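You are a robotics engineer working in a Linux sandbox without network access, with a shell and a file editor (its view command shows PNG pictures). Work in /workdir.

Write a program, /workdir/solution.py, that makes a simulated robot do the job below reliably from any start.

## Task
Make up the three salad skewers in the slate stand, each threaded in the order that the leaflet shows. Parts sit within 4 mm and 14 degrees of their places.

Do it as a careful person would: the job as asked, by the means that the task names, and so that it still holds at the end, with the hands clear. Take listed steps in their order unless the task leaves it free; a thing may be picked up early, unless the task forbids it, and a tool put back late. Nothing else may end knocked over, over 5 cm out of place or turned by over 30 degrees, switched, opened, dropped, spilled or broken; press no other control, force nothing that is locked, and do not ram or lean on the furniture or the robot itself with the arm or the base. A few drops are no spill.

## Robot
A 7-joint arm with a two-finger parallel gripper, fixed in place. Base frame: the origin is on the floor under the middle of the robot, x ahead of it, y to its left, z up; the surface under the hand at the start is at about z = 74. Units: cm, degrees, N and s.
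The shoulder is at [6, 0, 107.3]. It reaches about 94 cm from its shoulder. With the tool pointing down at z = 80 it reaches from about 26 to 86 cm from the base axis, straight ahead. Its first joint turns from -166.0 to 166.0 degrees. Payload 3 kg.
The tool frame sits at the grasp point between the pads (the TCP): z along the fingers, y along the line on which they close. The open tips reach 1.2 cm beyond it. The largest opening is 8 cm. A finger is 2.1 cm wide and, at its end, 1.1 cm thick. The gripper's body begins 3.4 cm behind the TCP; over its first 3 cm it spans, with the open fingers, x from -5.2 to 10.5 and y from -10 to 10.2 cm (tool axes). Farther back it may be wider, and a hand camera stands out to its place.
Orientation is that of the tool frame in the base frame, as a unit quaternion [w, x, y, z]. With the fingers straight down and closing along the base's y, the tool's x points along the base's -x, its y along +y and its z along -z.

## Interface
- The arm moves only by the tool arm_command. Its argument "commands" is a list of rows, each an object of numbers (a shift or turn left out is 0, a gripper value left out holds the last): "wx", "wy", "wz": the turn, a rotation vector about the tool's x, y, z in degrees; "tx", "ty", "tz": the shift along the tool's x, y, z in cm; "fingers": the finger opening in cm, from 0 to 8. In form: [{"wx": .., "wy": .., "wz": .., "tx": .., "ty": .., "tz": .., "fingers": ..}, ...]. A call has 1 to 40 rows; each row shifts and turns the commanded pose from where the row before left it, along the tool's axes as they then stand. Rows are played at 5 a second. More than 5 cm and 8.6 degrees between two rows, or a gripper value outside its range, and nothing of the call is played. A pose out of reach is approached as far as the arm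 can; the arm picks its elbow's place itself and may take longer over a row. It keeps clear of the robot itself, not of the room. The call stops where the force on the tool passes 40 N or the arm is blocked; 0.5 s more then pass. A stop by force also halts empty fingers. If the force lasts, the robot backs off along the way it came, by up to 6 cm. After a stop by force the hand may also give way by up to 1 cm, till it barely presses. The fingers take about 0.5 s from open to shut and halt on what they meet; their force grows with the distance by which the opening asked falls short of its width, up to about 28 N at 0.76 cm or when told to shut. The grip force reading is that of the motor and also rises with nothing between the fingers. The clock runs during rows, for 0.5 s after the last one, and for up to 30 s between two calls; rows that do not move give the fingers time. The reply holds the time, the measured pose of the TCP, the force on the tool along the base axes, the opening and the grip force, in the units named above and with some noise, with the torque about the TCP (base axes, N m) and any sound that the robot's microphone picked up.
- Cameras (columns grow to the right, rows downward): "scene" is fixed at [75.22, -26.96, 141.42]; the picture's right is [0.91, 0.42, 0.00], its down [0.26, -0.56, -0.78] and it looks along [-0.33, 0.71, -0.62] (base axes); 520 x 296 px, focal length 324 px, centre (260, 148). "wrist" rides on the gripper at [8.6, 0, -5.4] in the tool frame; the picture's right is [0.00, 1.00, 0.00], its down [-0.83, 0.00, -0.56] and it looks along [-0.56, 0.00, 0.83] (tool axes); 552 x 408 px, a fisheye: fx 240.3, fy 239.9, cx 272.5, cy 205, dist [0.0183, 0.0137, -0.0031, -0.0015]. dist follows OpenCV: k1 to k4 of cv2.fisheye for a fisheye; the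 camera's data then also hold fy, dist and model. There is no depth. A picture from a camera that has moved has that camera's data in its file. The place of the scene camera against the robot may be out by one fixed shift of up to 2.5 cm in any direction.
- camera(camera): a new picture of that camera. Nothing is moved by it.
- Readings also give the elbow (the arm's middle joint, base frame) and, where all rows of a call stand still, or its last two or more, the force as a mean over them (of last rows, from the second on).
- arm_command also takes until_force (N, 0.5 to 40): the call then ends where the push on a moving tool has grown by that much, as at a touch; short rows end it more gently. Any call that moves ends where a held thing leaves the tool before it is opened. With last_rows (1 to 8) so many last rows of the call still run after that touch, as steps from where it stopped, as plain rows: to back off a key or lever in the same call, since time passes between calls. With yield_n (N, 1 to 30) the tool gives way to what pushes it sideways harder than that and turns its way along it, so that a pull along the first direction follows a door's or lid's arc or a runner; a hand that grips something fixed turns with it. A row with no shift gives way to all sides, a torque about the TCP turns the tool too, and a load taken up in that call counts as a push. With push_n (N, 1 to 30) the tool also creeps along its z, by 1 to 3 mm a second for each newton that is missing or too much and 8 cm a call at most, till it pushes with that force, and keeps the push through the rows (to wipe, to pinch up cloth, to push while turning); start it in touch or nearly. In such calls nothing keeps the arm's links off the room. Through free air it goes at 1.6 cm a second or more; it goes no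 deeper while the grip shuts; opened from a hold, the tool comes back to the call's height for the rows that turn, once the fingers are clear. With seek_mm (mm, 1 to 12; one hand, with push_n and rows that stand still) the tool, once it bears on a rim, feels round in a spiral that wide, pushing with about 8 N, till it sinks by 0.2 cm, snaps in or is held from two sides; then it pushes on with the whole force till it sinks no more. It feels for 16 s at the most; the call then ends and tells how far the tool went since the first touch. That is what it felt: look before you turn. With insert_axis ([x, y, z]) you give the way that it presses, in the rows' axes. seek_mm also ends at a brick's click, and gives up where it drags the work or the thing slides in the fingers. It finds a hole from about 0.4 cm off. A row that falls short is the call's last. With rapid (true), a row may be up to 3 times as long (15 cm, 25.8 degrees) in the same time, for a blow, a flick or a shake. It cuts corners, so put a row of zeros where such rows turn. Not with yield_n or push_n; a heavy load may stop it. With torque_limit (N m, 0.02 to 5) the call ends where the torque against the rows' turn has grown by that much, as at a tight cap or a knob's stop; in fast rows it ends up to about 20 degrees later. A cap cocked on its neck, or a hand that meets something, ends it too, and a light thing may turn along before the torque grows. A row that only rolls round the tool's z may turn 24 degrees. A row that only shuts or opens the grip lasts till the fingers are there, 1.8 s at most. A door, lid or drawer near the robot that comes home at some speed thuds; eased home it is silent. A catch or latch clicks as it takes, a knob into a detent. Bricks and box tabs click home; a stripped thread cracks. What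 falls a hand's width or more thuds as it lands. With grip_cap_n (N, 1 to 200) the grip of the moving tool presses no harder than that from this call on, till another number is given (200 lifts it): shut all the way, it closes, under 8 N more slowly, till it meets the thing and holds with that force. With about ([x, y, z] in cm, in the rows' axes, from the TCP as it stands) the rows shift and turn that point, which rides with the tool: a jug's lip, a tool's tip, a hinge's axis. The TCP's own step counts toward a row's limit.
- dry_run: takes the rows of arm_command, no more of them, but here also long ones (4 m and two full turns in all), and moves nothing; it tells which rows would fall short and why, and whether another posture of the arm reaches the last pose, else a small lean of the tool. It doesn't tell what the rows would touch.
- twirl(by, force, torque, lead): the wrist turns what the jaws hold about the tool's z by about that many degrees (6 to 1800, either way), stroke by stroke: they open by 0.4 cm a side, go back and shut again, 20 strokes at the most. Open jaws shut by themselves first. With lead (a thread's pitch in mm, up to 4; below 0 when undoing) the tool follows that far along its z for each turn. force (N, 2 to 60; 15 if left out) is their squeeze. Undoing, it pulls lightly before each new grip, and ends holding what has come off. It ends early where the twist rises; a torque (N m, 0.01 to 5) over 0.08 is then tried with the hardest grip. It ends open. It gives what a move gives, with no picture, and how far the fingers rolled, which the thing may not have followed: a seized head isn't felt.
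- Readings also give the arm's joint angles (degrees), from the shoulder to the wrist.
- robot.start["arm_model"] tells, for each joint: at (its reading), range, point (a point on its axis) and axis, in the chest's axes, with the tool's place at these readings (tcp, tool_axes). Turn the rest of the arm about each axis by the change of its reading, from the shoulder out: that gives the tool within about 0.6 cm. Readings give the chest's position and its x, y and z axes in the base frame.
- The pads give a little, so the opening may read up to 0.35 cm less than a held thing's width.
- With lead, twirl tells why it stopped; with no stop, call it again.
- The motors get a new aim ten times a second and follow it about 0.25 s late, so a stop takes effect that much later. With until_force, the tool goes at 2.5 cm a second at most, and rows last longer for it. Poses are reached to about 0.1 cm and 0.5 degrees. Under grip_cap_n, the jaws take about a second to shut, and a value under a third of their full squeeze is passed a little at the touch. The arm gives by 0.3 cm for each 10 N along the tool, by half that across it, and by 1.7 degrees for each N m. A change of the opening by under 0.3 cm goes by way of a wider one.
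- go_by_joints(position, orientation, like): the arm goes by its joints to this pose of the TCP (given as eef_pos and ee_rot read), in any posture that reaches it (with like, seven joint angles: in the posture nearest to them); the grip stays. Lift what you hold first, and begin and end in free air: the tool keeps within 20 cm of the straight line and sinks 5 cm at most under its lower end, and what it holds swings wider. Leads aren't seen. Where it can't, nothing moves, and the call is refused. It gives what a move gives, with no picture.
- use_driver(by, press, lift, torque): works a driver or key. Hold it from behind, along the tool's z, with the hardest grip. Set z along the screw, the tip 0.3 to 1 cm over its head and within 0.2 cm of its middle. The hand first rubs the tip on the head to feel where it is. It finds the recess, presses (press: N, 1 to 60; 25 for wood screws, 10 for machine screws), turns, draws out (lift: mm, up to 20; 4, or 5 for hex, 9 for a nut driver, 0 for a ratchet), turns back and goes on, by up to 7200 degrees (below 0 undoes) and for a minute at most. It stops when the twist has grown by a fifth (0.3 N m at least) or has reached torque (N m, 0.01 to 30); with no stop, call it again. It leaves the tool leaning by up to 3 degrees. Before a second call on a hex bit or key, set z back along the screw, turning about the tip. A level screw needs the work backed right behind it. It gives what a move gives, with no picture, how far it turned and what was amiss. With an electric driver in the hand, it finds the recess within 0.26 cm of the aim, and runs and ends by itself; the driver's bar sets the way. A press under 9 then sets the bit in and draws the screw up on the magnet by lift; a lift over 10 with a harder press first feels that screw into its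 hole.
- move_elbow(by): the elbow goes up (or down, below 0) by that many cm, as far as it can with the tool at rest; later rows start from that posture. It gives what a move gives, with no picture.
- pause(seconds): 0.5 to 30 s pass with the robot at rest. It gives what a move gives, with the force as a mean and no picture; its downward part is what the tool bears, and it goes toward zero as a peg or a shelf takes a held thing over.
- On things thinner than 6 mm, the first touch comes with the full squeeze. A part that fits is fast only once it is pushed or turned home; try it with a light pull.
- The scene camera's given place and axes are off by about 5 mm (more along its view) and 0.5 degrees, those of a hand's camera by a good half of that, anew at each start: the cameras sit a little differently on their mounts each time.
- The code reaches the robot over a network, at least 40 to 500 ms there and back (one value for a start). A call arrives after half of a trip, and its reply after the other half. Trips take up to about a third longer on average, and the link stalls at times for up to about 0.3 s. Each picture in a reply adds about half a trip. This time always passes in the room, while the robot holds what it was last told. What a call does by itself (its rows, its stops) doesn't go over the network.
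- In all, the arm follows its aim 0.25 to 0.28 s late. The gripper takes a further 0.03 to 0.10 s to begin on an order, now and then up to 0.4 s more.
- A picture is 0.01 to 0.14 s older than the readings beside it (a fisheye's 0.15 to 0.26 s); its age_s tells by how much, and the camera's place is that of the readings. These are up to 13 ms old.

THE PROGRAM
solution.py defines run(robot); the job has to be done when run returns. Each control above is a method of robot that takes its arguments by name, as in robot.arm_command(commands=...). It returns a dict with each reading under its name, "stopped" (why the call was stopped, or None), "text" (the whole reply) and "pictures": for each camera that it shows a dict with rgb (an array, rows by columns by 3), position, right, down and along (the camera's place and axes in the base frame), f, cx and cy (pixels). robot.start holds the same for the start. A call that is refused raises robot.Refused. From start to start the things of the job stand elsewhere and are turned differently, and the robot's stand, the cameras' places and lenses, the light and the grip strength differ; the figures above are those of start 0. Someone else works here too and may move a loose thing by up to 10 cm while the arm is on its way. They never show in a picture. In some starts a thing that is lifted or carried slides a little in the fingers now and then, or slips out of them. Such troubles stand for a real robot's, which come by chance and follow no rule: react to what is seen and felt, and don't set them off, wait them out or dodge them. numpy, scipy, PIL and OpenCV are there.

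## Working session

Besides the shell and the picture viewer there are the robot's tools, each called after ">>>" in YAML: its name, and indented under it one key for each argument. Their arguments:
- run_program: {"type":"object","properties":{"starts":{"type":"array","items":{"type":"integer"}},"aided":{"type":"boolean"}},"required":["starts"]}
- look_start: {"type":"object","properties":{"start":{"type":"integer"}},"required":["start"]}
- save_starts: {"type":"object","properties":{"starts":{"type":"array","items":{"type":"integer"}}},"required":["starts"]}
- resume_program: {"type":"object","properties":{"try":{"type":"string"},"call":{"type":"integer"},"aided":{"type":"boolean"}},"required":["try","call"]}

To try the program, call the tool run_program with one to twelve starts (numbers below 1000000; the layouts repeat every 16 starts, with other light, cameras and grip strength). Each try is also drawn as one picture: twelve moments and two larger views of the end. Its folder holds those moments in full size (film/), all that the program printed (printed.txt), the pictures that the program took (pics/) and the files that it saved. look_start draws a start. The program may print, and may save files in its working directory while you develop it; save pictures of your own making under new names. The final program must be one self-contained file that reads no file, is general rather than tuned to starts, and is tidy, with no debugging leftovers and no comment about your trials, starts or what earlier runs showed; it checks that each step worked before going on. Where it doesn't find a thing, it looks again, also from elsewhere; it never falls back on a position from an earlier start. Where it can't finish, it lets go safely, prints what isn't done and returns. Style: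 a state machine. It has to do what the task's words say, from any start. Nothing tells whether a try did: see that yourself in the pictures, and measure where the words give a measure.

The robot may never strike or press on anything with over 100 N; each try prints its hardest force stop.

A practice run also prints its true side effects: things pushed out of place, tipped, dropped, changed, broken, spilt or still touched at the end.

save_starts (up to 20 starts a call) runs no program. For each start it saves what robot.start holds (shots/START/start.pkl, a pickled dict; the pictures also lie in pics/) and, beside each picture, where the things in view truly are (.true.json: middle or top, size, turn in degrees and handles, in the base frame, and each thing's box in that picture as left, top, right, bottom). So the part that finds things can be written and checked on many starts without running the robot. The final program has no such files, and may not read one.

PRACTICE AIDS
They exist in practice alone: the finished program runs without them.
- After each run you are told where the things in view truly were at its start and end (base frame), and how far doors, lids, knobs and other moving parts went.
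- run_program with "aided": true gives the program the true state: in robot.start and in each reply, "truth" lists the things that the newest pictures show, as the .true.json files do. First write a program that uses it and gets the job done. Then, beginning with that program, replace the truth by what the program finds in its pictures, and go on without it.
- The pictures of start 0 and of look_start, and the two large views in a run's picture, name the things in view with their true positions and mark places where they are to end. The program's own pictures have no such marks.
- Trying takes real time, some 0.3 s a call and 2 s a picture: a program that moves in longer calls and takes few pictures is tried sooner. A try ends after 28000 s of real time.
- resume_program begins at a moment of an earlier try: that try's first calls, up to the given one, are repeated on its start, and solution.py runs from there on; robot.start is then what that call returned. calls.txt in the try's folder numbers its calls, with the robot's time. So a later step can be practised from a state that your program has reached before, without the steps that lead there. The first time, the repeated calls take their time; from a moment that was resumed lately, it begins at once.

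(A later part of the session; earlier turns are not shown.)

```bash
cd /workdir && cat src/a_base.py src/b_stand.py
```

```text
"""Make up three salad skewers in the slate stand, in the order of the leaflet.

Units are cm, degrees and N, in the robot's base frame.
"""
import collections
import contextlib
import copy
import functools
import itertools
from dataclasses import dataclass, field, replace

import cv2
import numpy as np
from scipy import ndimage
from scipy.optimize import least_squares
from scipy.spatial.transform import Rotation

# The leaflet: steps 3 to 7, each from the left skewer to the right one.
LAYERS = (
    ("cucumber", "carrot", "cheese"),
    ("cheese", "tomato", "olive"),
    ("tomato", "cucumber", "carrot"),
    ("carrot", "olive", "cucumber"),
    ("olive", "cheese", "tomato"),
)

COUNTER_Z = 74.0
STAND_SIZE = (24.8, 7.8, 3.2)
PLATE_SIZE = (2.8, 1.6)
PLATE_HEIGHT = 3.3
SOCKET_PITCH = 8.0
BOARD_SIZE = (29.7, 29.7, 1.2)
HOLDER_SIZE = (14.0, 6.0, 3.4)
HOLDER_PITCH = 4.5
LEAFLET_SIZE = (42.0, 30.0)
LEAFLET_LEAN = 30.0
PANEL_SIZE = (18.3, 5.8)            # the leaflet's black view from above
PANEL_PLACE = (10.0, -10.5)         # from the leaflet's middle
PANEL_Z = COUNTER_Z + 4.4
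SKEWER_LENGTH = 15.0
HANDLE_LENGTH = 4.0
FOOT_Z = COUNTER_Z + 1.0            # of a skewer in the holder or in the stand
TIP_Z = FOOT_Z + SKEWER_LENGTH
ROD_RADIUS = 0.15
ROD_FACETS = 11.25 * np.array([-1, 1, 15, 17])      # from the handle's faces to the nearest flats of the 16-sided rod

UP = np.array([0.0, 0.0, 1.0])


# ---------------------------------------------------------------- geometry

def unit(v):
    v = np.asarray(v, float)
    return v / (np.linalg.norm(v, axis=-1, keepdims=True) + 1e-12)


def norm(v):
    return np.linalg.norm(v, axis=-1)


def heading(degrees):
    a = np.radians(degrees)
    return np.stack([np.cos(a), np.sin(a), np.zeros_like(a)], -1)


def bearing(v):
    return float(np.degrees(np.arctan2(v[1], v[0])))


def wrap(angle, period=360.0):
    return (angle + period / 2) % period - period / 2


def turn(rotation_vector_degrees):
    return Rotation.from_rotvec(np.radians(rotation_vector_degrees)).as_matrix()


def moved(thing, origin, axes):
    """A thing that is given in a frame with this origin and these axes, in the outer frame."""
    return replace(thing, middle=origin + axes @ thing.middle, axes=axes @ thing.axes)


def at_height(point, z):
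    return np.array([point[0], point[1], z], float)


def ramp(x, none, full):
    return np.clip((x - none) / (full - none), 0, 1)


def grid(us, vs):
    u, v = np.meshgrid(us, vs)
    return u[..., None], v[..., None]


def span(half, step):
    n = int(round(half / step))
    return np.arange(-n, n + 1) * step


def combinations(*values):
    """One array for each list of values; together they run through all combinations."""
    return [a.ravel() for a in np.meshgrid(*values, indexing="ij")]


def best_on_grid(score, guess, halves, steps, rivals=8):
    """The values with the highest score(values, fineness): a coarse grid, then finer ones around its peaks."""
    def scores_around(middle, halves, fineness):
        tries = middle + np.stack(combinations(*map(span, halves, steps * fineness)), -1)
        parts = np.array_split(tries, len(tries) // 2000 + 1)
        return tries, np.concatenate([score(part, fineness) for part in parts])

    steps = np.array(steps, float)
    coarse, heights = scores_around(np.array(guess, float), halves, 1.0)
    results = []
    for _ in range(rivals):
        best = coarse[heights.argmax()]
        heights[(np.abs(coarse - best) < 2.5 * steps).all(1)] = -np.inf
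        for fineness in (1 / 3, 1 / 9):
            tries, scores = scores_around(best, 3 * fineness * steps, fineness)
            best = tries[scores.argmax()]
        results.append((best, scores.max()))
    return max(results, key=lambda result: result[1])


@dataclass
class Solid:
    """A box that is in the way of the hand or of the eye."""
    middle: np.ndarray
    axes: np.ndarray
    half: np.ndarray

    def distance(self, points):
        q = np.abs((points - self.middle) @ self.axes) - self.half
        return norm(np.maximum(q, 0)) + np.minimum(q.max(-1), 0)

    def hides(self, points, eye):
        start = (eye - self.middle) @ self.axes
        way = (points - eye) @ self.axes + 1e-9
        a, b = (-self.half - start) / way, (self.half - start) / way
        enter, leave = np.minimum(a, b).max(-1), np.maximum(a, b).min(-1)
        return (enter < leave) & (enter < 1) & (leave > 0)


@dataclass
class Block:
    """An upright box, given by the middle of its top face."""
    top: np.ndarray
    yaw: float
    size: tuple

    @property
    def along(self):
        return heading(self.yaw)

    @property
    def across(self):
        return heading(self.yaw + 90)

    def point(self, u, v=0.0):
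        return self.top + u * self.along + v * self.across

    def solid(self, margin=0.0):
        half = np.array(self.size) / 2
        return Solid(self.top - half[2] * UP, np.array([self.along, self.across, UP]).T, half + margin)

    def outside(self, points):
        """How far points lie outside its outline, seen from above; below 0 inside."""
        d = np.asarray(points) - self.top
        u = np.abs(d @ self.along) - self.size[0] / 2
        v = np.abs(d @ self.across) - self.size[1] / 2
        return np.hypot(np.maximum(u, 0), np.maximum(v, 0)) + np.minimum(np.maximum(u, v), 0)


# ---------------------------------------------------------------- pictures

class View:
    """A picture with its camera's place; mount is the correction of that place."""

    def __init__(self, data, mount=None, gap=8.0):
        self.gap = gap
        self.raw = np.asarray(data["rgb"])[..., :3]
        self.focal = np.array([data["f"], data.get("fy", data["f"])], float)
        self.centre = np.array([data["cx"], data["cy"]], float)
        self.dist = np.array(data["dist"], float) if data.get("model") == "fisheye" else None
        u, _, vt = np.linalg.svd(np.array([data["right"], data["down"], data["along"]], float).T)
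        self.given = np.array(data["position"], float), u @ vt
        self.correct(np.zeros(6) if mount is None else mount)
        self.clipped = ramp(self.raw.astype(np.float32), 240, 250)
        self.rgb = self.white_balanced()
        self.hsv = hsv(self.rgb)
        self.tints = {}

    def correct(self, mount):
        origin, axes = self.given
        self.origin = origin + axes @ mount[:3]
        self.axes = axes @ turn(mount[3:])

    def relative_to(self, origin, axes):
        """The same picture, with the camera's place given in another frame."""
        view = copy.copy(self)
        view.origin, view.axes = (self.origin - origin) @ axes, axes.T @ self.axes
        return view

    def white_balanced(self):
        """The picture without its colour cast; a clipped channel counts as at least as bright as the others."""
        rgb = self.raw.astype(np.float32)
        pixels = rgb[::3, ::3].reshape(-1, 3)
        high, low = pixels.max(1), pixels.min(1)
        grey = pixels[(high > 70) & (high < 245) & (high - low < 0.33 * high)]
        if len(grey) >= 200:
            rgb /= np.median(grey / grey.mean(1, keepdims=True), axis=0)
        return rgb + self.clipped * (rgb.max(-1, keepdims=True) - rgb)

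    def bend(self, angle):
        return 1 + np.polyval(np.r_[self.dist[::-1], 0], angle * angle)

    def project(self, points):
        q = (np.asarray(points, float) - self.origin) @ self.axes
        if self.dist is None:
            scale = 1 / np.maximum(q[..., 2], 1e-3)
        else:
            r = np.hypot(q[..., 0], q[..., 1]) + 1e-9
            angle = np.minimum(np.arctan2(r, q[..., 2]), 1.6)
            scale = angle * self.bend(angle) / r
        return q[..., :2] * scale[..., None] * self.focal + self.centre

    def ray(self, pixels):
        xy = (np.asarray(pixels, float) - self.centre) / self.focal
        r = norm(xy) + 1e-9
        if self.dist is None:
            angle = np.arctan(r)
        else:
            angle = r
            for _ in range(6):
                angle = r / self.bend(angle)
        q = np.concatenate([xy * (np.sin(angle) / r)[..., None], np.cos(angle)[..., None]], -1)
        return q @ self.axes.T

    def on_level(self, pixels, z):
        rays = self.ray(pixels)
        return self.origin + rays * ((z - self.origin[2]) / np.minimum(rays[..., 2], -1e-3))[..., None]

    def shows_pixels(self, uv):
        """Inside the lens's circle and clear of the hand."""
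        height, width = self.raw.shape[:2]
        inside = (uv[..., 0] > 1) & (uv[..., 0] < width - 2) & (uv[..., 1] > 1) & (uv[..., 1] < height - 2)
        if self.dist is None:
            return inside
        x, y = np.moveaxis((uv - self.centre) / self.focal, -1, 0)
        return inside & (x * x + y * y < 1.22) & (y < 0.55) & ((y < 0.23) | (np.abs(x) < 0.042 * self.gap))

    def shows(self, points):
        return self.shows_pixels(self.project(points))

    def sample(self, points, image=None, smooth=False):
        return read_pixels(self.rgb if image is None else image, self.project(points), smooth)

    def tint(self, name):
        if name not in self.tints:
            self.tints[name] = KINDS[name].tint(self).astype(np.float32)
        return self.tints[name]


def read_pixels(image, pixels, smooth=False):
    flat = pixels.reshape(-1, 2).astype(np.float32)
    padded = np.concatenate([flat, np.zeros((-len(flat) % 512, 2), np.float32)]).reshape(-1, 512, 2)
    values = cv2.remap(image, padded, None, cv2.INTER_CUBIC if smooth else cv2.INTER_LINEAR)
    return values.reshape((-1,) + image.shape[2:])[:len(flat)].reshape(pixels.shape[:-1] + image.shape[2:])


def hsv(rgb):
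    """Hue in degrees from -60 to 300, saturation from 0 to 1, and value."""
    flat = np.maximum(np.asarray(rgb, np.float32), 0).reshape(-1, 1, 3)
    h, s, v = np.moveaxis(cv2.cvtColor(flat, cv2.COLOR_RGB2HSV).reshape(np.shape(rgb)), -1, 0)
    return np.where(h > 300, h - 360, h), s, v


def blobs(mask, least=1):
    """The pixels (column, row) of each connected patch of a mask."""
    labels, _ = ndimage.label(mask)
    found = []
    for k, box in enumerate(ndimage.find_objects(labels), 1):
        rows, cols = np.nonzero(labels[box] == k)
        if len(rows) >= least:
            found.append(np.stack([cols + box[1].start, rows + box[0].start], 1))
    return found


# ---------------------------------------------------------------- the stand

def is_brass(rgb):
    h, s, v = hsv(rgb)
    return (h > 25) & (h < 62) & (s > 0.25) & (v > 70)


def is_slate(rgb):
    _, _, v = hsv(rgb)
    return (v < 135) & (rgb[..., 0] - rgb[..., 2] < 10)


def stand_at(middle, yaw):
    """The stand with its long axis pointing to the right, as seen from the robot."""
    if heading(yaw + 90) @ at_height(middle, 0) < 0:
        yaw += 180
    return Block(np.array(middle, float), wrap(yaw), STAND_SIZE)


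def stand_match(view, stand):
    """How much of the slate is where it should be, times how little there is around it."""
    u, v = grid(span(11, 1), np.array([-2.9, -2.2, 2.2, 2.9]))
    top = stand.point(u, v)
    u, v = grid(span(11, 1), np.array([-7.5, 7.5]))
    around = stand.point(u, v)
    seen, seen_around = view.shows(top), view.shows(around)
    if seen.mean() < 0.6 or not seen_around.any():
        return 0.0
    slate = view.sample(top)[seen]
    lighter = view.sample(around)[seen_around].mean(-1) > 1.25 * np.median(slate.mean(-1))
    return is_slate(slate).mean() * min(1.0, 1.5 * lighter.mean())


def find_stand(view, z):
    """The stand, from three brass plates in a row on slate; None if it doesn't show."""
    spots = []
    for pixels in blobs(is_brass(view.rgb) & view.shows_pixels(pixel_grid(view)), 3):
        points = view.on_level(pixels, z)
        if np.ptp(points, axis=0).max() < 6 and norm(points.mean(0)[:2]) < 110:
            spots.append(points.mean(0))
    best, best_score = None, 0.6
    for a, b in itertools.combinations(spots, 2):
        if abs(norm(a - b) - 2 * SOCKET_PITCH) > 1.5:
            continue
        middle = (a + b) / 2
        miss = min(norm(spot - middle) for spot in spots)
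        if miss < 1.2:
            stand = stand_at(middle, bearing(b - a))
            score = stand_match(view, stand) - 0.1 * miss
            if score > best_score:
                best, best_score = stand, score
    return best


def pixel_grid(view):
    rows, cols = np.indices(view.raw.shape[:2])
    return np.stack([cols, rows], -1)


def plate_pixel(view, stand, socket):
    """Where the middle of an empty socket's plate shows in a view, or None."""
    u, v = grid(span(2.9, 0.04), span(2.3, 0.04))
    points = stand.point((socket - 1) * SOCKET_PITCH + u, v)
    if not view.shows(points[::10, ::10]).all():
        return None
    red = view.sample(points, smooth=True)[..., 0]
    patches = blobs(red > np.percentile(red, (50, 93)).mean(), 500)
    if not patches:
        return None
    plate = np.zeros(red.shape, bool)
    plate[tuple(max(patches, key=len).T[::-1])] = True
    distance = ndimage.distance_transform_edt(~ndimage.binary_fill_holes(plate))
    level = (np.median(red[plate]) + np.median(red[(distance > 5) & (distance < 10)])) / 2
    plate = ndimage.binary_fill_holes((red > level) & (distance < 4))
    area = plate.sum() * 0.04 ** 2
    if not 0.8 < area / np.prod(PLATE_SIZE) < 1.25:
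        return None
    return view.project(points[plate].mean(0))


def calibrate(views, stand):
    """Fit the camera's mount and the stand's place to the plates as seen from several sides."""
    def unpack(x):
        for view in views:
            view.correct(x[:6])
        return stand_at(x[6:9], x[9])

    def errors(x):
        block = unpack(x)
        misses = [view.project(block.point((k - 1) * SOCKET_PITCH)) - uv for view, k, uv in seen]
        return np.r_[np.ravel(misses) / 0.2, x[:6] / 0.3]

    x = np.r_[np.zeros(6), stand.top, stand.yaw]
    for _ in range(3):
        block = unpack(x)
        seen = [(view, k, plate_pixel(view, block, k)) for view in views for k in range(3)]
        seen = [s for s in seen if s[2] is not None]
        if len(seen) < 2 * len(views):
            return None
        fit = least_squares(errors, x, loss="soft_l1")
        x = fit.x
    if np.median(np.abs(fit.fun[:-6])) > 2.0:
        return None
    return x[:6], unpack(x)
```

```bash
cd /workdir && cat src/c_survey.py src/d_fine.py
```

```text
# ---------------------------------------------------------------- board, holder and leaflet

def find_rectangle(views, guess, yaw, leeway, size, lean=90.0, dark=False):
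    """The middle, yaw and edge contrast (0 to 1) of a light or dark rectangle at the height of guess."""
    half = np.array(size[:2]) / 2
    marks = np.linspace(-0.85, 0.85, 7)
    rim = np.array([[s, m] for s in (-1, 1) for m in marks] + [[m, s] for s in (-1, 1) for m in marks])
    outward = np.trunc(rim)
    greys = [view.rgb.mean(-1) for view in views]

    def brightness(points):
        return np.ma.array([view.sample(points, grey) for view, grey in zip(views, greys)],
                           mask=[~view.shows(points) for view in views])

    def score(poses, fineness):
        middle = np.c_[poses[:, :2], np.full(len(poses), guess[2])][:, None]
        right = heading(poses[:, 2])[:, None]
        up = heading(poses[:, 2] + 90)[:, None] * np.sin(np.radians(lean)) + UP * np.cos(np.radians(lean))
        inner, outer = (brightness(middle + flat[:, :1] * right + flat[:, 1:] * up)
                        for flat in (rim * half + side * outward * max(0.8 * fineness, 0.2) for side in (-1, 1)))
        in_each_view = np.tanh((inner - outer) / 30).mean(0).filled(0)
        without_glare = np.tanh((inner.min(0) - outer.min(0)) / 30).filled(0)
        return (in_each_view + without_glare).mean(1) / (-2 if dark else 2)

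    (x, y, yaw), contrast = best_on_grid(score, [*guess[:2], yaw], leeway, (1.0, 1.0, 55 / norm(half)))
    return np.array([x, y, guess[2]]), yaw, contrast


def find_block(views, guess, yaw, leeway, size):
    top, yaw, contrast = find_rectangle(views, at_height(guess, COUNTER_Z + size[2]), yaw, leeway, size)
    return Block(top, yaw, size) if contrast > 0.4 else None


def find_leaflet(views, guess, yaw):
    """The leaflet and the room behind it, found by its black panel."""
    panel, yaw, contrast = find_rectangle(views, at_height(guess, PANEL_Z), yaw, (13, 13, 30), PANEL_SIZE,
                                          LEAFLET_LEAN, dark=True)
    if contrast < 0.6:
        return None
    right = heading(yaw)
    up = turn(-LEAFLET_LEAN * right) @ UP
    back = np.cross(up, right)
    middle = panel - PANEL_PLACE[0] * right - PANEL_PLACE[1] * up + 12 * back
    return Solid(middle, np.array([right, back, up]).T, np.array([LEAFLET_SIZE[0], 24, LEAFLET_SIZE[1]]) / 2)


# ---------------------------------------------------------------- pieces

@dataclass(frozen=True)
class Kind:
    shape: str
    radius: float
    height: float
    end_radius: float
    hues: tuple = None

    def tint(self, view):
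        """How much each pixel has the colour of this kind, from 0 to 1."""
        h, s, v = view.hsv
        if self.hues is None:
            around = cv2.morphologyEx(v, cv2.MORPH_CLOSE, np.ones((71, 71), np.uint8))
            dark = np.maximum(ramp(v, 70, 50), ramp(v / (around + 1), 0.66, 0.5))
            green = ramp((view.rgb[..., 1] - view.rgb[..., 0]) / (v + 10), 0.02, 0.12)
            return dark * (1 - green) * ramp(s * v, 45, 30)
        low, high, pale = self.hues
        low, high = low - 12 * view.clipped[..., 1], high + 5 * view.clipped[..., 0]
        pale = pale * (1 - 0.45 * ramp(v, 190, 250))            # glare washes colours out
        return ramp(np.minimum(h - low, high - h), -1.5, 1.5) * ramp(s, 0.7 * pale, 1.3 * pale) * ramp(s * v, 4, 15)


KINDS = {
    "cucumber": Kind("disc", 1.7, 1.4, 1.7, (68, 150, 0.14)),
    "carrot": Kind("disc", 1.3, 1.3, 1.3, (17, 37, 0.42)),
    "cheese": Kind("cube", 1.0, 2.0, 1.0, (39, 58, 0.3)),
    "tomato": Kind("ball", 1.3, 2.3, 0.6, (-20, 16, 0.42)),
    "olive": Kind("ball", 0.95, 2.1, 0.5),
}


def spot_pieces(views, middle, yaw, half, board, screens, names=tuple(KINDS)):
    """Name, place and score of each piece that the views agree on, in a rectangle on the counter."""
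    cell = 0.25
    u, v = grid(span(half[0], cell), span(half[1], cell))
    ground = at_height(middle, 0) + u * heading(yaw) + v * heading(yaw + 90)
    on_board = board.outside(ground) < 0
    tints = [np.stack([view.tint(name) for name in names], -1) for view in views]
    scores = np.zeros(ground.shape[:2] + (len(names),))
    for floor, where in ((COUNTER_Z, ~on_board), (board.top[2], on_board)):
        points = ground + (floor + 1.0) * UP
        total, count = 0.0, 0.0
        for view, tint in zip(views, tints):
            seen = view.shows(points) & (view.origin[2] - floor > 0.4 * norm(points - view.origin))
            for screen in screens:
                seen &= ~screen.hides(points, view.origin)
            total = total + seen[..., None] * view.sample(points, tint).reshape(scores.shape)
            count = count + seen[..., None]
        agreed = (total / np.maximum(count, 1)) ** 2 * (count >= min(2, len(views)))
        for k, name in enumerate(names):
            r = norm(np.dstack(grid(span(4, cell), span(4, cell)))) - KINDS[name].radius
            core, rim, around = (ring / ring.sum() for ring in (r < -0.15, (r > 0.3) & (r < 0.8), (r > 1.0) & (r < 1.8)))
            scores[where, k] = cv2.filter2D(agreed[..., k], -1, core - (rim + around) / 2)[where]
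    found = []
    while scores.max() > 0.45:
        row, col, k = np.unravel_index(scores.argmax(), scores.shape)
        floor = board.top[2] if on_board[row, col] else COUNTER_Z
        found.append((names[k], ground[row, col] + (floor + 1.0) * UP, scores[row, col, k]))
        scores[norm(ground - ground[row, col]) < KINDS[names[k]].radius + 1.0] = 0
    return found


# ---------------------------------------------------------------- the exact lie of a piece

EDGE_RAYS = 60


@dataclass(eq=False)
class Piece:
    """A piece of food; the last column of axes runs along its bore."""
    name: str
    middle: np.ndarray
    axes: np.ndarray = field(default_factory=lambda: np.eye(3))
    doubt: float = 0.0              # that it is there at all, from 0 to 1
    tries: int = 0

    @property
    def kind(self):
        return KINDS[self.name]

    @property
    def bore(self):
        return self.axes[:, 2] * (1 if self.axes[2, 2] >= 0 else -1)

    @property
    def tilt(self):
        return float(np.degrees(np.arccos(min(self.bore[2], 1.0))))

    def surface(self):
        return self.middle + surface_points(self.kind) @ self.axes.T

    def width(self, direction):
        return np.ptp(direction @ self.surface().T, axis=-1)

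    def solid(self):
        kind = self.kind
        return Solid(self.middle, self.axes, np.array([kind.radius, kind.radius, kind.height / 2]))

    def distance(self, points):
        q = (points - self.middle) @ self.axes
        radius = norm(surface_points(self.kind)[:, :2]).max()
        d = np.stack([norm(q[..., :2]) - radius, np.abs(q[..., 2]) - self.kind.height / 2], -1)
        return norm(np.maximum(d, 0)) + np.minimum(d.max(-1), 0)

    def balls(self):
        return np.r_[self.middle, norm(surface_points(self.kind)).max()][None]

    def changed(self, by):
        return replace(self, middle=self.middle + by[:3], axes=turn(by[3:]) @ self.axes)


@functools.lru_cache
def surface_points(kind):
    if kind.shape == "cube":
        return np.array(list(itertools.product((-1, 1), repeat=3))) * kind.radius
    levels = np.array([-1, 1] if kind.shape == "disc" else [-1, -0.8, -0.55, -0.28, 0, 0.28, 0.55, 0.8, 1])
    radii = np.sqrt(kind.radius ** 2 - (kind.radius ** 2 - kind.end_radius ** 2) * levels ** 2)
    return np.vstack([r * heading(np.arange(0, 360, 15.0)) + level * kind.height / 2 * UP
                      for r, level in zip(radii, levels)])


def upright_pitch(axis):
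    """The pitch of the hand at which a line with this direction in the tool frame is upright."""
    return wrap(np.degrees(np.arctan2(axis[..., 0], axis[..., 2])), 180)


def axes_along(bore):
    side = unit(np.cross(bore, [0.62, 0.78, 0.09]))
    return np.stack([side, np.cross(bore, side), bore], -1)


def outside_outline(view, piece, pixels):
    """How many pixels each of these pixels lies outside the piece's outline in a view."""
    corners = view.project(piece.surface())
    corners = corners[cv2.convexHull(corners.astype(np.float32), returnPoints=False)[:, 0]]
    sides = unit(np.roll(corners, -1, 0) - corners)
    normals = np.c_[sides[:, 1], -sides[:, 0]]
    return (pixels @ normals.T - (corners * normals).sum(1)).max(1)


def edge_pixels(view, piece, leeway):
    """The piece's edge as the view shows it, within so many cm of the outline that is expected."""
    middle = view.project(piece.middle)
    per_cm = view.focal[0] / norm(piece.middle - view.origin)
    radii = np.arange(0, (1.8 * piece.kind.radius + leeway) * per_cm + 6, 0.5)
    rays = heading(np.arange(EDGE_RAYS) * 360.0 / EDGE_RAYS)[:, None, :2]
    pixels = middle + rays * radii[:, None]
    tint = read_pixels(view.tint(piece.name), pixels)
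    colour = np.log(read_pixels(view.rgb, pixels) + 25)
    step = norm(ndimage.gaussian_filter1d(colour, 1.2, axis=1, order=1))
    inner, outer = (ndimage.uniform_filter1d(np.roll(tint, shift, 1), 5, axis=1) for shift in (5, -5))
    near = np.abs(outside_outline(view, piece, pixels.reshape(-1, 2))).reshape(tint.shape) < leeway * per_cm
    strength = step * inner * (1 - 0.85 * outer) * near
    peak = strength.argmax(1)
    weights = (np.abs(np.arange(len(radii)) - peak[:, None]) <= 3) * step ** 2
    found = middle + rays[:, 0] * ((weights @ radii) / (weights.sum(1) + 1e-12))[:, None]
    return found[(strength.max(1) > 0.03) & view.shows_pixels(found)]


def bore_contrast(view, mouths, normals):
    """How much darker than all around it a view is at places where a bore may open."""
    ring = heading(np.arange(0, 360, 30.0))
    marks = np.vstack([0.38 * ring, 0.11 * ring[::2]])
    shade = np.log(view.sample(mouths[..., None, :] + marks @ np.swapaxes(axes_along(normals), -1, -2), view.hsv[2]) + 8)
    return shade[..., :12].reshape(shade.shape[:-1] + (4, 3)).mean(-1).min(-1) - shade[..., 12:].mean(-1)


def facing_end(view, piece):
    """The mouth of the bore that is turned to the camera, its direction, and how squarely it is."""
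    facing = piece.bore @ unit(view.origin - piece.middle)
    normal = piece.bore * np.sign(facing)
    return piece.middle + normal * piece.kind.height / 2, normal, abs(facing)


def bore_pixel(view, piece, leeway=0.35):
    """Where the bore's mouth shows, or None."""
    mouth, normal, facing = facing_end(view, piece)
    if facing < 0.25:
        return None
    u, v = grid(span(leeway, 0.035), span(leeway, 0.035))
    points = mouth + np.concatenate([u, v], -1) @ axes_along(normal)[:, :2].T
    contrast = bore_contrast(view, points, normal)
    if contrast.max() < 0.08:
        return None
    weights = np.maximum(contrast - 0.6 * contrast.max(), 0)
    return view.project(np.tensordot(weights, points, 2) / weights.sum())


def fitted(piece, views, edges, mouths, trust):
    """The piece moved to match edges and mouths; trust is how far each of its six values may be off."""
    def errors(x):
        moved = piece.changed(x * trust)
        parts = [outside_outline(view, moved, edge) / 1.2 for view, edge in zip(views, edges)]
        parts += [np.tile(view.project(facing_end(view, moved)[0]) - uv, 4) / 0.8
                  for view, uv in zip(views, mouths) if uv is not None]
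        return np.concatenate(parts + [x])

    trust = np.asarray(trust, float)
    fit = least_squares(errors, np.zeros(6), loss="cauchy", max_nfev=30, ftol=1e-4)
    return piece.changed(fit.x * trust), fit.cost


def likely_bore(views, piece):
    """The direction from a round piece's middle in which the views show a mouth most plainly."""
    k = np.arange(3000) + 0.5
    z = 1 - 2 * k / len(k)
    normals = heading(137.508 * k) * np.sqrt(1 - z * z)[:, None] + z[:, None] * UP
    scores = 0.0
    for view in views:
        facing = normals @ unit(view.origin - piece.middle)
        ends = normals * np.sign(facing)[:, None]
        contrast = bore_contrast(view, piece.middle + ends * piece.kind.height / 2, ends)
        scores = scores + np.clip(contrast - 0.1, -0.1, 0.5) * ramp(np.abs(facing), 0.15, 0.4)
    return normals[scores.argmax()]


def outline_match(view, piece, edge, within=1.6):
    """The share of a piece's outline along which the view shows its edge, within so many pixels."""
    return (np.abs(outside_outline(view, piece, edge)) < within).sum() / EDGE_RAYS


def bore_evidence(views, piece):
    """From below 0 (views that face the bore show none) to 1 for each view that shows it plainly."""
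    total = 0.0
    for view in views:
        mouth, normal, facing = facing_end(view, piece)
        if facing > 0.2:
            total += (np.clip(bore_contrast(view, mouth, normal), 0, 0.3) - 0.05) * 4 * ramp(facing, 0.2, 0.5)
    return total


def best_fit(views, starts, edges, trust, with_bore=False):
    results = []
    for start in starts:
        mouths = [bore_pixel(view, start) if with_bore else None for view in views]
        piece, cost = fitted(start, views, edges, mouths, trust)
        results.append((cost - (15 * bore_evidence(views, piece) if with_bore else 0), piece))
    return min(results, key=lambda result: result[0])[1]


def measure_upright(views, name, place, with_bore=True):
    """The piece near a place, if it stands with its bore upright; else None."""
    trust = (1, 1, 0.5, 0.01, 0.01, 45)
    starts = [Piece(name, place, turn(yaw * UP)) for yaw in ((0, 30, 60) if name == "cheese" else (0,))]
    piece = best_fit(views, starts, [edge_pixels(view, starts[0], 1.0) for view in views], trust)
    edges = [edge_pixels(view, piece, 0.35) for view in views]
    piece = best_fit(views, [piece], edges, trust, with_bore)
    match = np.mean([outline_match(view, piece, edge) for view, edge in zip(views, edges)])
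    if not with_bore:
        LOG("top match", float(match))
        return piece if match > 0.4 else None
    return piece if match > 0.62 and bore_evidence(views, piece) > 0.6 * len(views) else None


def measure_tilted(views, name, place):
    """The piece near a place, however it lies; None if the views show no such piece."""
    trust = (1, 1, 0.5, 45, 45, 45)
    flat = [turn(yaw * UP) for yaw in ((0, 30, 60) if name == "cheese" else (0,))]
    leaning = [turn(tilt * heading(yaw)) for tilt, yaws in ((90, range(0, 180, 45)), (40, range(0, 360, 90)))
               for yaw in yaws]
    edges = [edge_pixels(view, Piece(name, place), 1.3) for view in views]
    piece = best_fit(views, [Piece(name, place, axes) for axes in flat + leaning], edges, trust)
    edges = [edge_pixels(view, piece, 0.35) for view in views]
    piece = best_fit(views, [piece], edges, trust)
    if name == "cheese":
        guesses = [np.roll(piece.axes, k, 1) for k in range(3)]
    else:
        guesses = [piece.axes, axes_along(likely_bore(views, piece))]
    piece = best_fit(views, [Piece(name, piece.middle, axes) for axes in guesses], edges, trust, with_bore=True)
    match = np.mean([outline_match(view, piece, edge) for view, edge in zip(views, edges)])
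    return piece if match > 0.55 else None


def measure_held(view, piece):
    """A held piece, which may have slid along its bore, as a view in the tool's frame shows it; or None."""
    origin, level = np.zeros(3), turn(upright_pitch(piece.bore) * np.eye(3)[1])
    view, piece = view.relative_to(origin, level), moved(piece, origin, level.T)
    slid = [replace(piece, middle=piece.middle + slide * UP) for slide in np.arange(-0.1, 1.25, 0.1)]
    piece = max(slid, key=lambda guess: coverage(view, guess, 0.95) + outline_match(view, guess, edge_pixels(view, guess, 0.3)))
    piece, _ = fitted(piece, [view], [edge_pixels(view, piece, 0.3)], [bore_pixel(view, piece)], (0, 0.3, 0.3, 0, 0, 2))
    return moved(piece, origin, level) if coverage(view, piece) > 0.4 else None


def coverage(view, piece, scale=0.7):
    """The share of the view's pixels inside a piece's outline that have its colour."""
    points = piece.middle + scale * (piece.surface() - piece.middle)
    return float(view.sample(points, view.tint(piece.name)).mean())


# ---------------------------------------------------------------- skewers

@dataclass(eq=False)
class Skewer:
    """The first column of axes runs across the flat handle, the last from the handle to the tip."""
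    middle: np.ndarray
    axes: np.ndarray

    @classmethod
    def between(cls, foot, tip, flat):
        up = unit(tip - foot)
        flat = unit(flat - up * (flat @ up))
        return cls((foot + tip) / 2, np.stack([flat, np.cross(up, flat), up], -1))

    @classmethod
    def standing(cls, place, flat):
        return cls.between(at_height(place, FOOT_Z), at_height(place, TIP_Z), flat)

    def point(self, from_foot):
        return self.middle + (from_foot - SKEWER_LENGTH / 2) * self.axes[:, 2]

    @property
    def foot(self):
        return self.point(0.0)

    @property
    def tip(self):
        return self.point(SKEWER_LENGTH)

    def solid(self):
        return Solid(self.middle, self.axes, np.array([0.3, 0.3, SKEWER_LENGTH / 2]))

    def balls(self):
        """The room that it needs when carried, also if it slides down in the fingers."""
        return np.array([np.r_[self.point(length), 0.7] for length in np.arange(-1.5, SKEWER_LENGTH)])


def rod_likeness(strip, radius):
    """For each pixel: how much an upright bar around it differs from both sides and has an edge on each."""
    def beside(image, shift):
        return np.roll(image, -shift, 1), np.roll(image, shift, 1)

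    differs = np.minimum(*(norm(strip - side) for side in beside(strip, radius + 8)))
    edge = np.tanh(norm(ndimage.gaussian_filter(strip, (1.5, 1.5, 0), order=(0, 1, 0))) / 1.5)
    edged = np.mean(beside(edge, radius), 0) - np.mean(beside(edge, radius + 8), 0)
    return (ndimage.uniform_filter1d(np.tanh(differs / 20), 2 * radius + 1, axis=1) + edged) / 2


def rod_offsets(view, skewer, bare_from, screens):
    """A direction across the view, and how far that way the rod's foot and tip lie; None if no rod shows."""
    cell = 0.025
    side = unit(np.cross(skewer.axes[:, 2], view.origin - skewer.tip))
    lengths = np.arange(bare_from, SKEWER_LENGTH - 0.7, 0.1)
    line = skewer.point(lengths[:, None])
    seen = view.shows(line)
    for screen in screens:
        seen &= ~screen.hides(line, view.origin)
    if seen.sum() < 10:
        return None
    across = span(1.8, cell)
    strip = view.sample(line[seen, None] + across[:, None] * side, smooth=True)
    bar = rod_likeness(strip, round(ROD_RADIUS / cell))
    foot, tip = grid(span(0.6, 0.05), span(1.2, cell))
    columns = (foot + (tip - foot) * lengths[seen] / SKEWER_LENGTH - across[0]) / cell
    scores = ndimage.map_coordinates(bar, np.broadcast_arrays(np.arange(len(bar)), columns), order=1).mean(-1)
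    scores = scores - np.median(scores) - 0.25 * foot[..., 0] ** 2
    if scores.max() < 0.15:
        return None
    weights = np.maximum(scores - 0.9 * scores.max(), 0)[..., None]
    return side, np.array([(weights * end).sum() for end in (foot, tip)]) / weights.sum()


def measure_skewer(views, skewer, bare_from, screens):
    """A standing skewer as two views from different sides show it; None if one of them doesn't."""
    for _ in range(2):
        found = [rod_offsets(view, skewer, bare_from, hiding) for view, hiding in zip(views, screens)]
        if any(f is None for f in found):
            return None
        sides, offsets = (np.array(column) for column in zip(*found))
        foot, tip = np.c_[np.linalg.lstsq(sides[:, :2], offsets, rcond=None)[0].T, np.zeros(2)]
        skewer = Skewer.between(skewer.foot + foot, skewer.tip + tip, skewer.axes[:, 0])
    return skewer


def skewer_through(views, skewer, stack):
    """A skewer with little bare rod, from the place of its top piece; None if that doesn't tell."""
    top = len(stack) > 2 and measure_upright(views, stack[-1].name, stack[-1].middle, with_bore=False)
    if not top or norm(top.middle - stack[-1].middle) > 0.8:
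        return None
    return Skewer.between(skewer.foot, skewer.foot + SKEWER_LENGTH * unit(top.middle - skewer.foot), skewer.axes[:, 0])


def measure_held_skewer(view, skewer):
    """A held skewer as a view in the tool's frame shows it; None if it doesn't."""
    found = rod_offsets(view, skewer, 0.5, ())
    if not found:
        return None
    side, offsets = found
    return replace(skewer, middle=skewer.middle + offsets.mean() * side)
```

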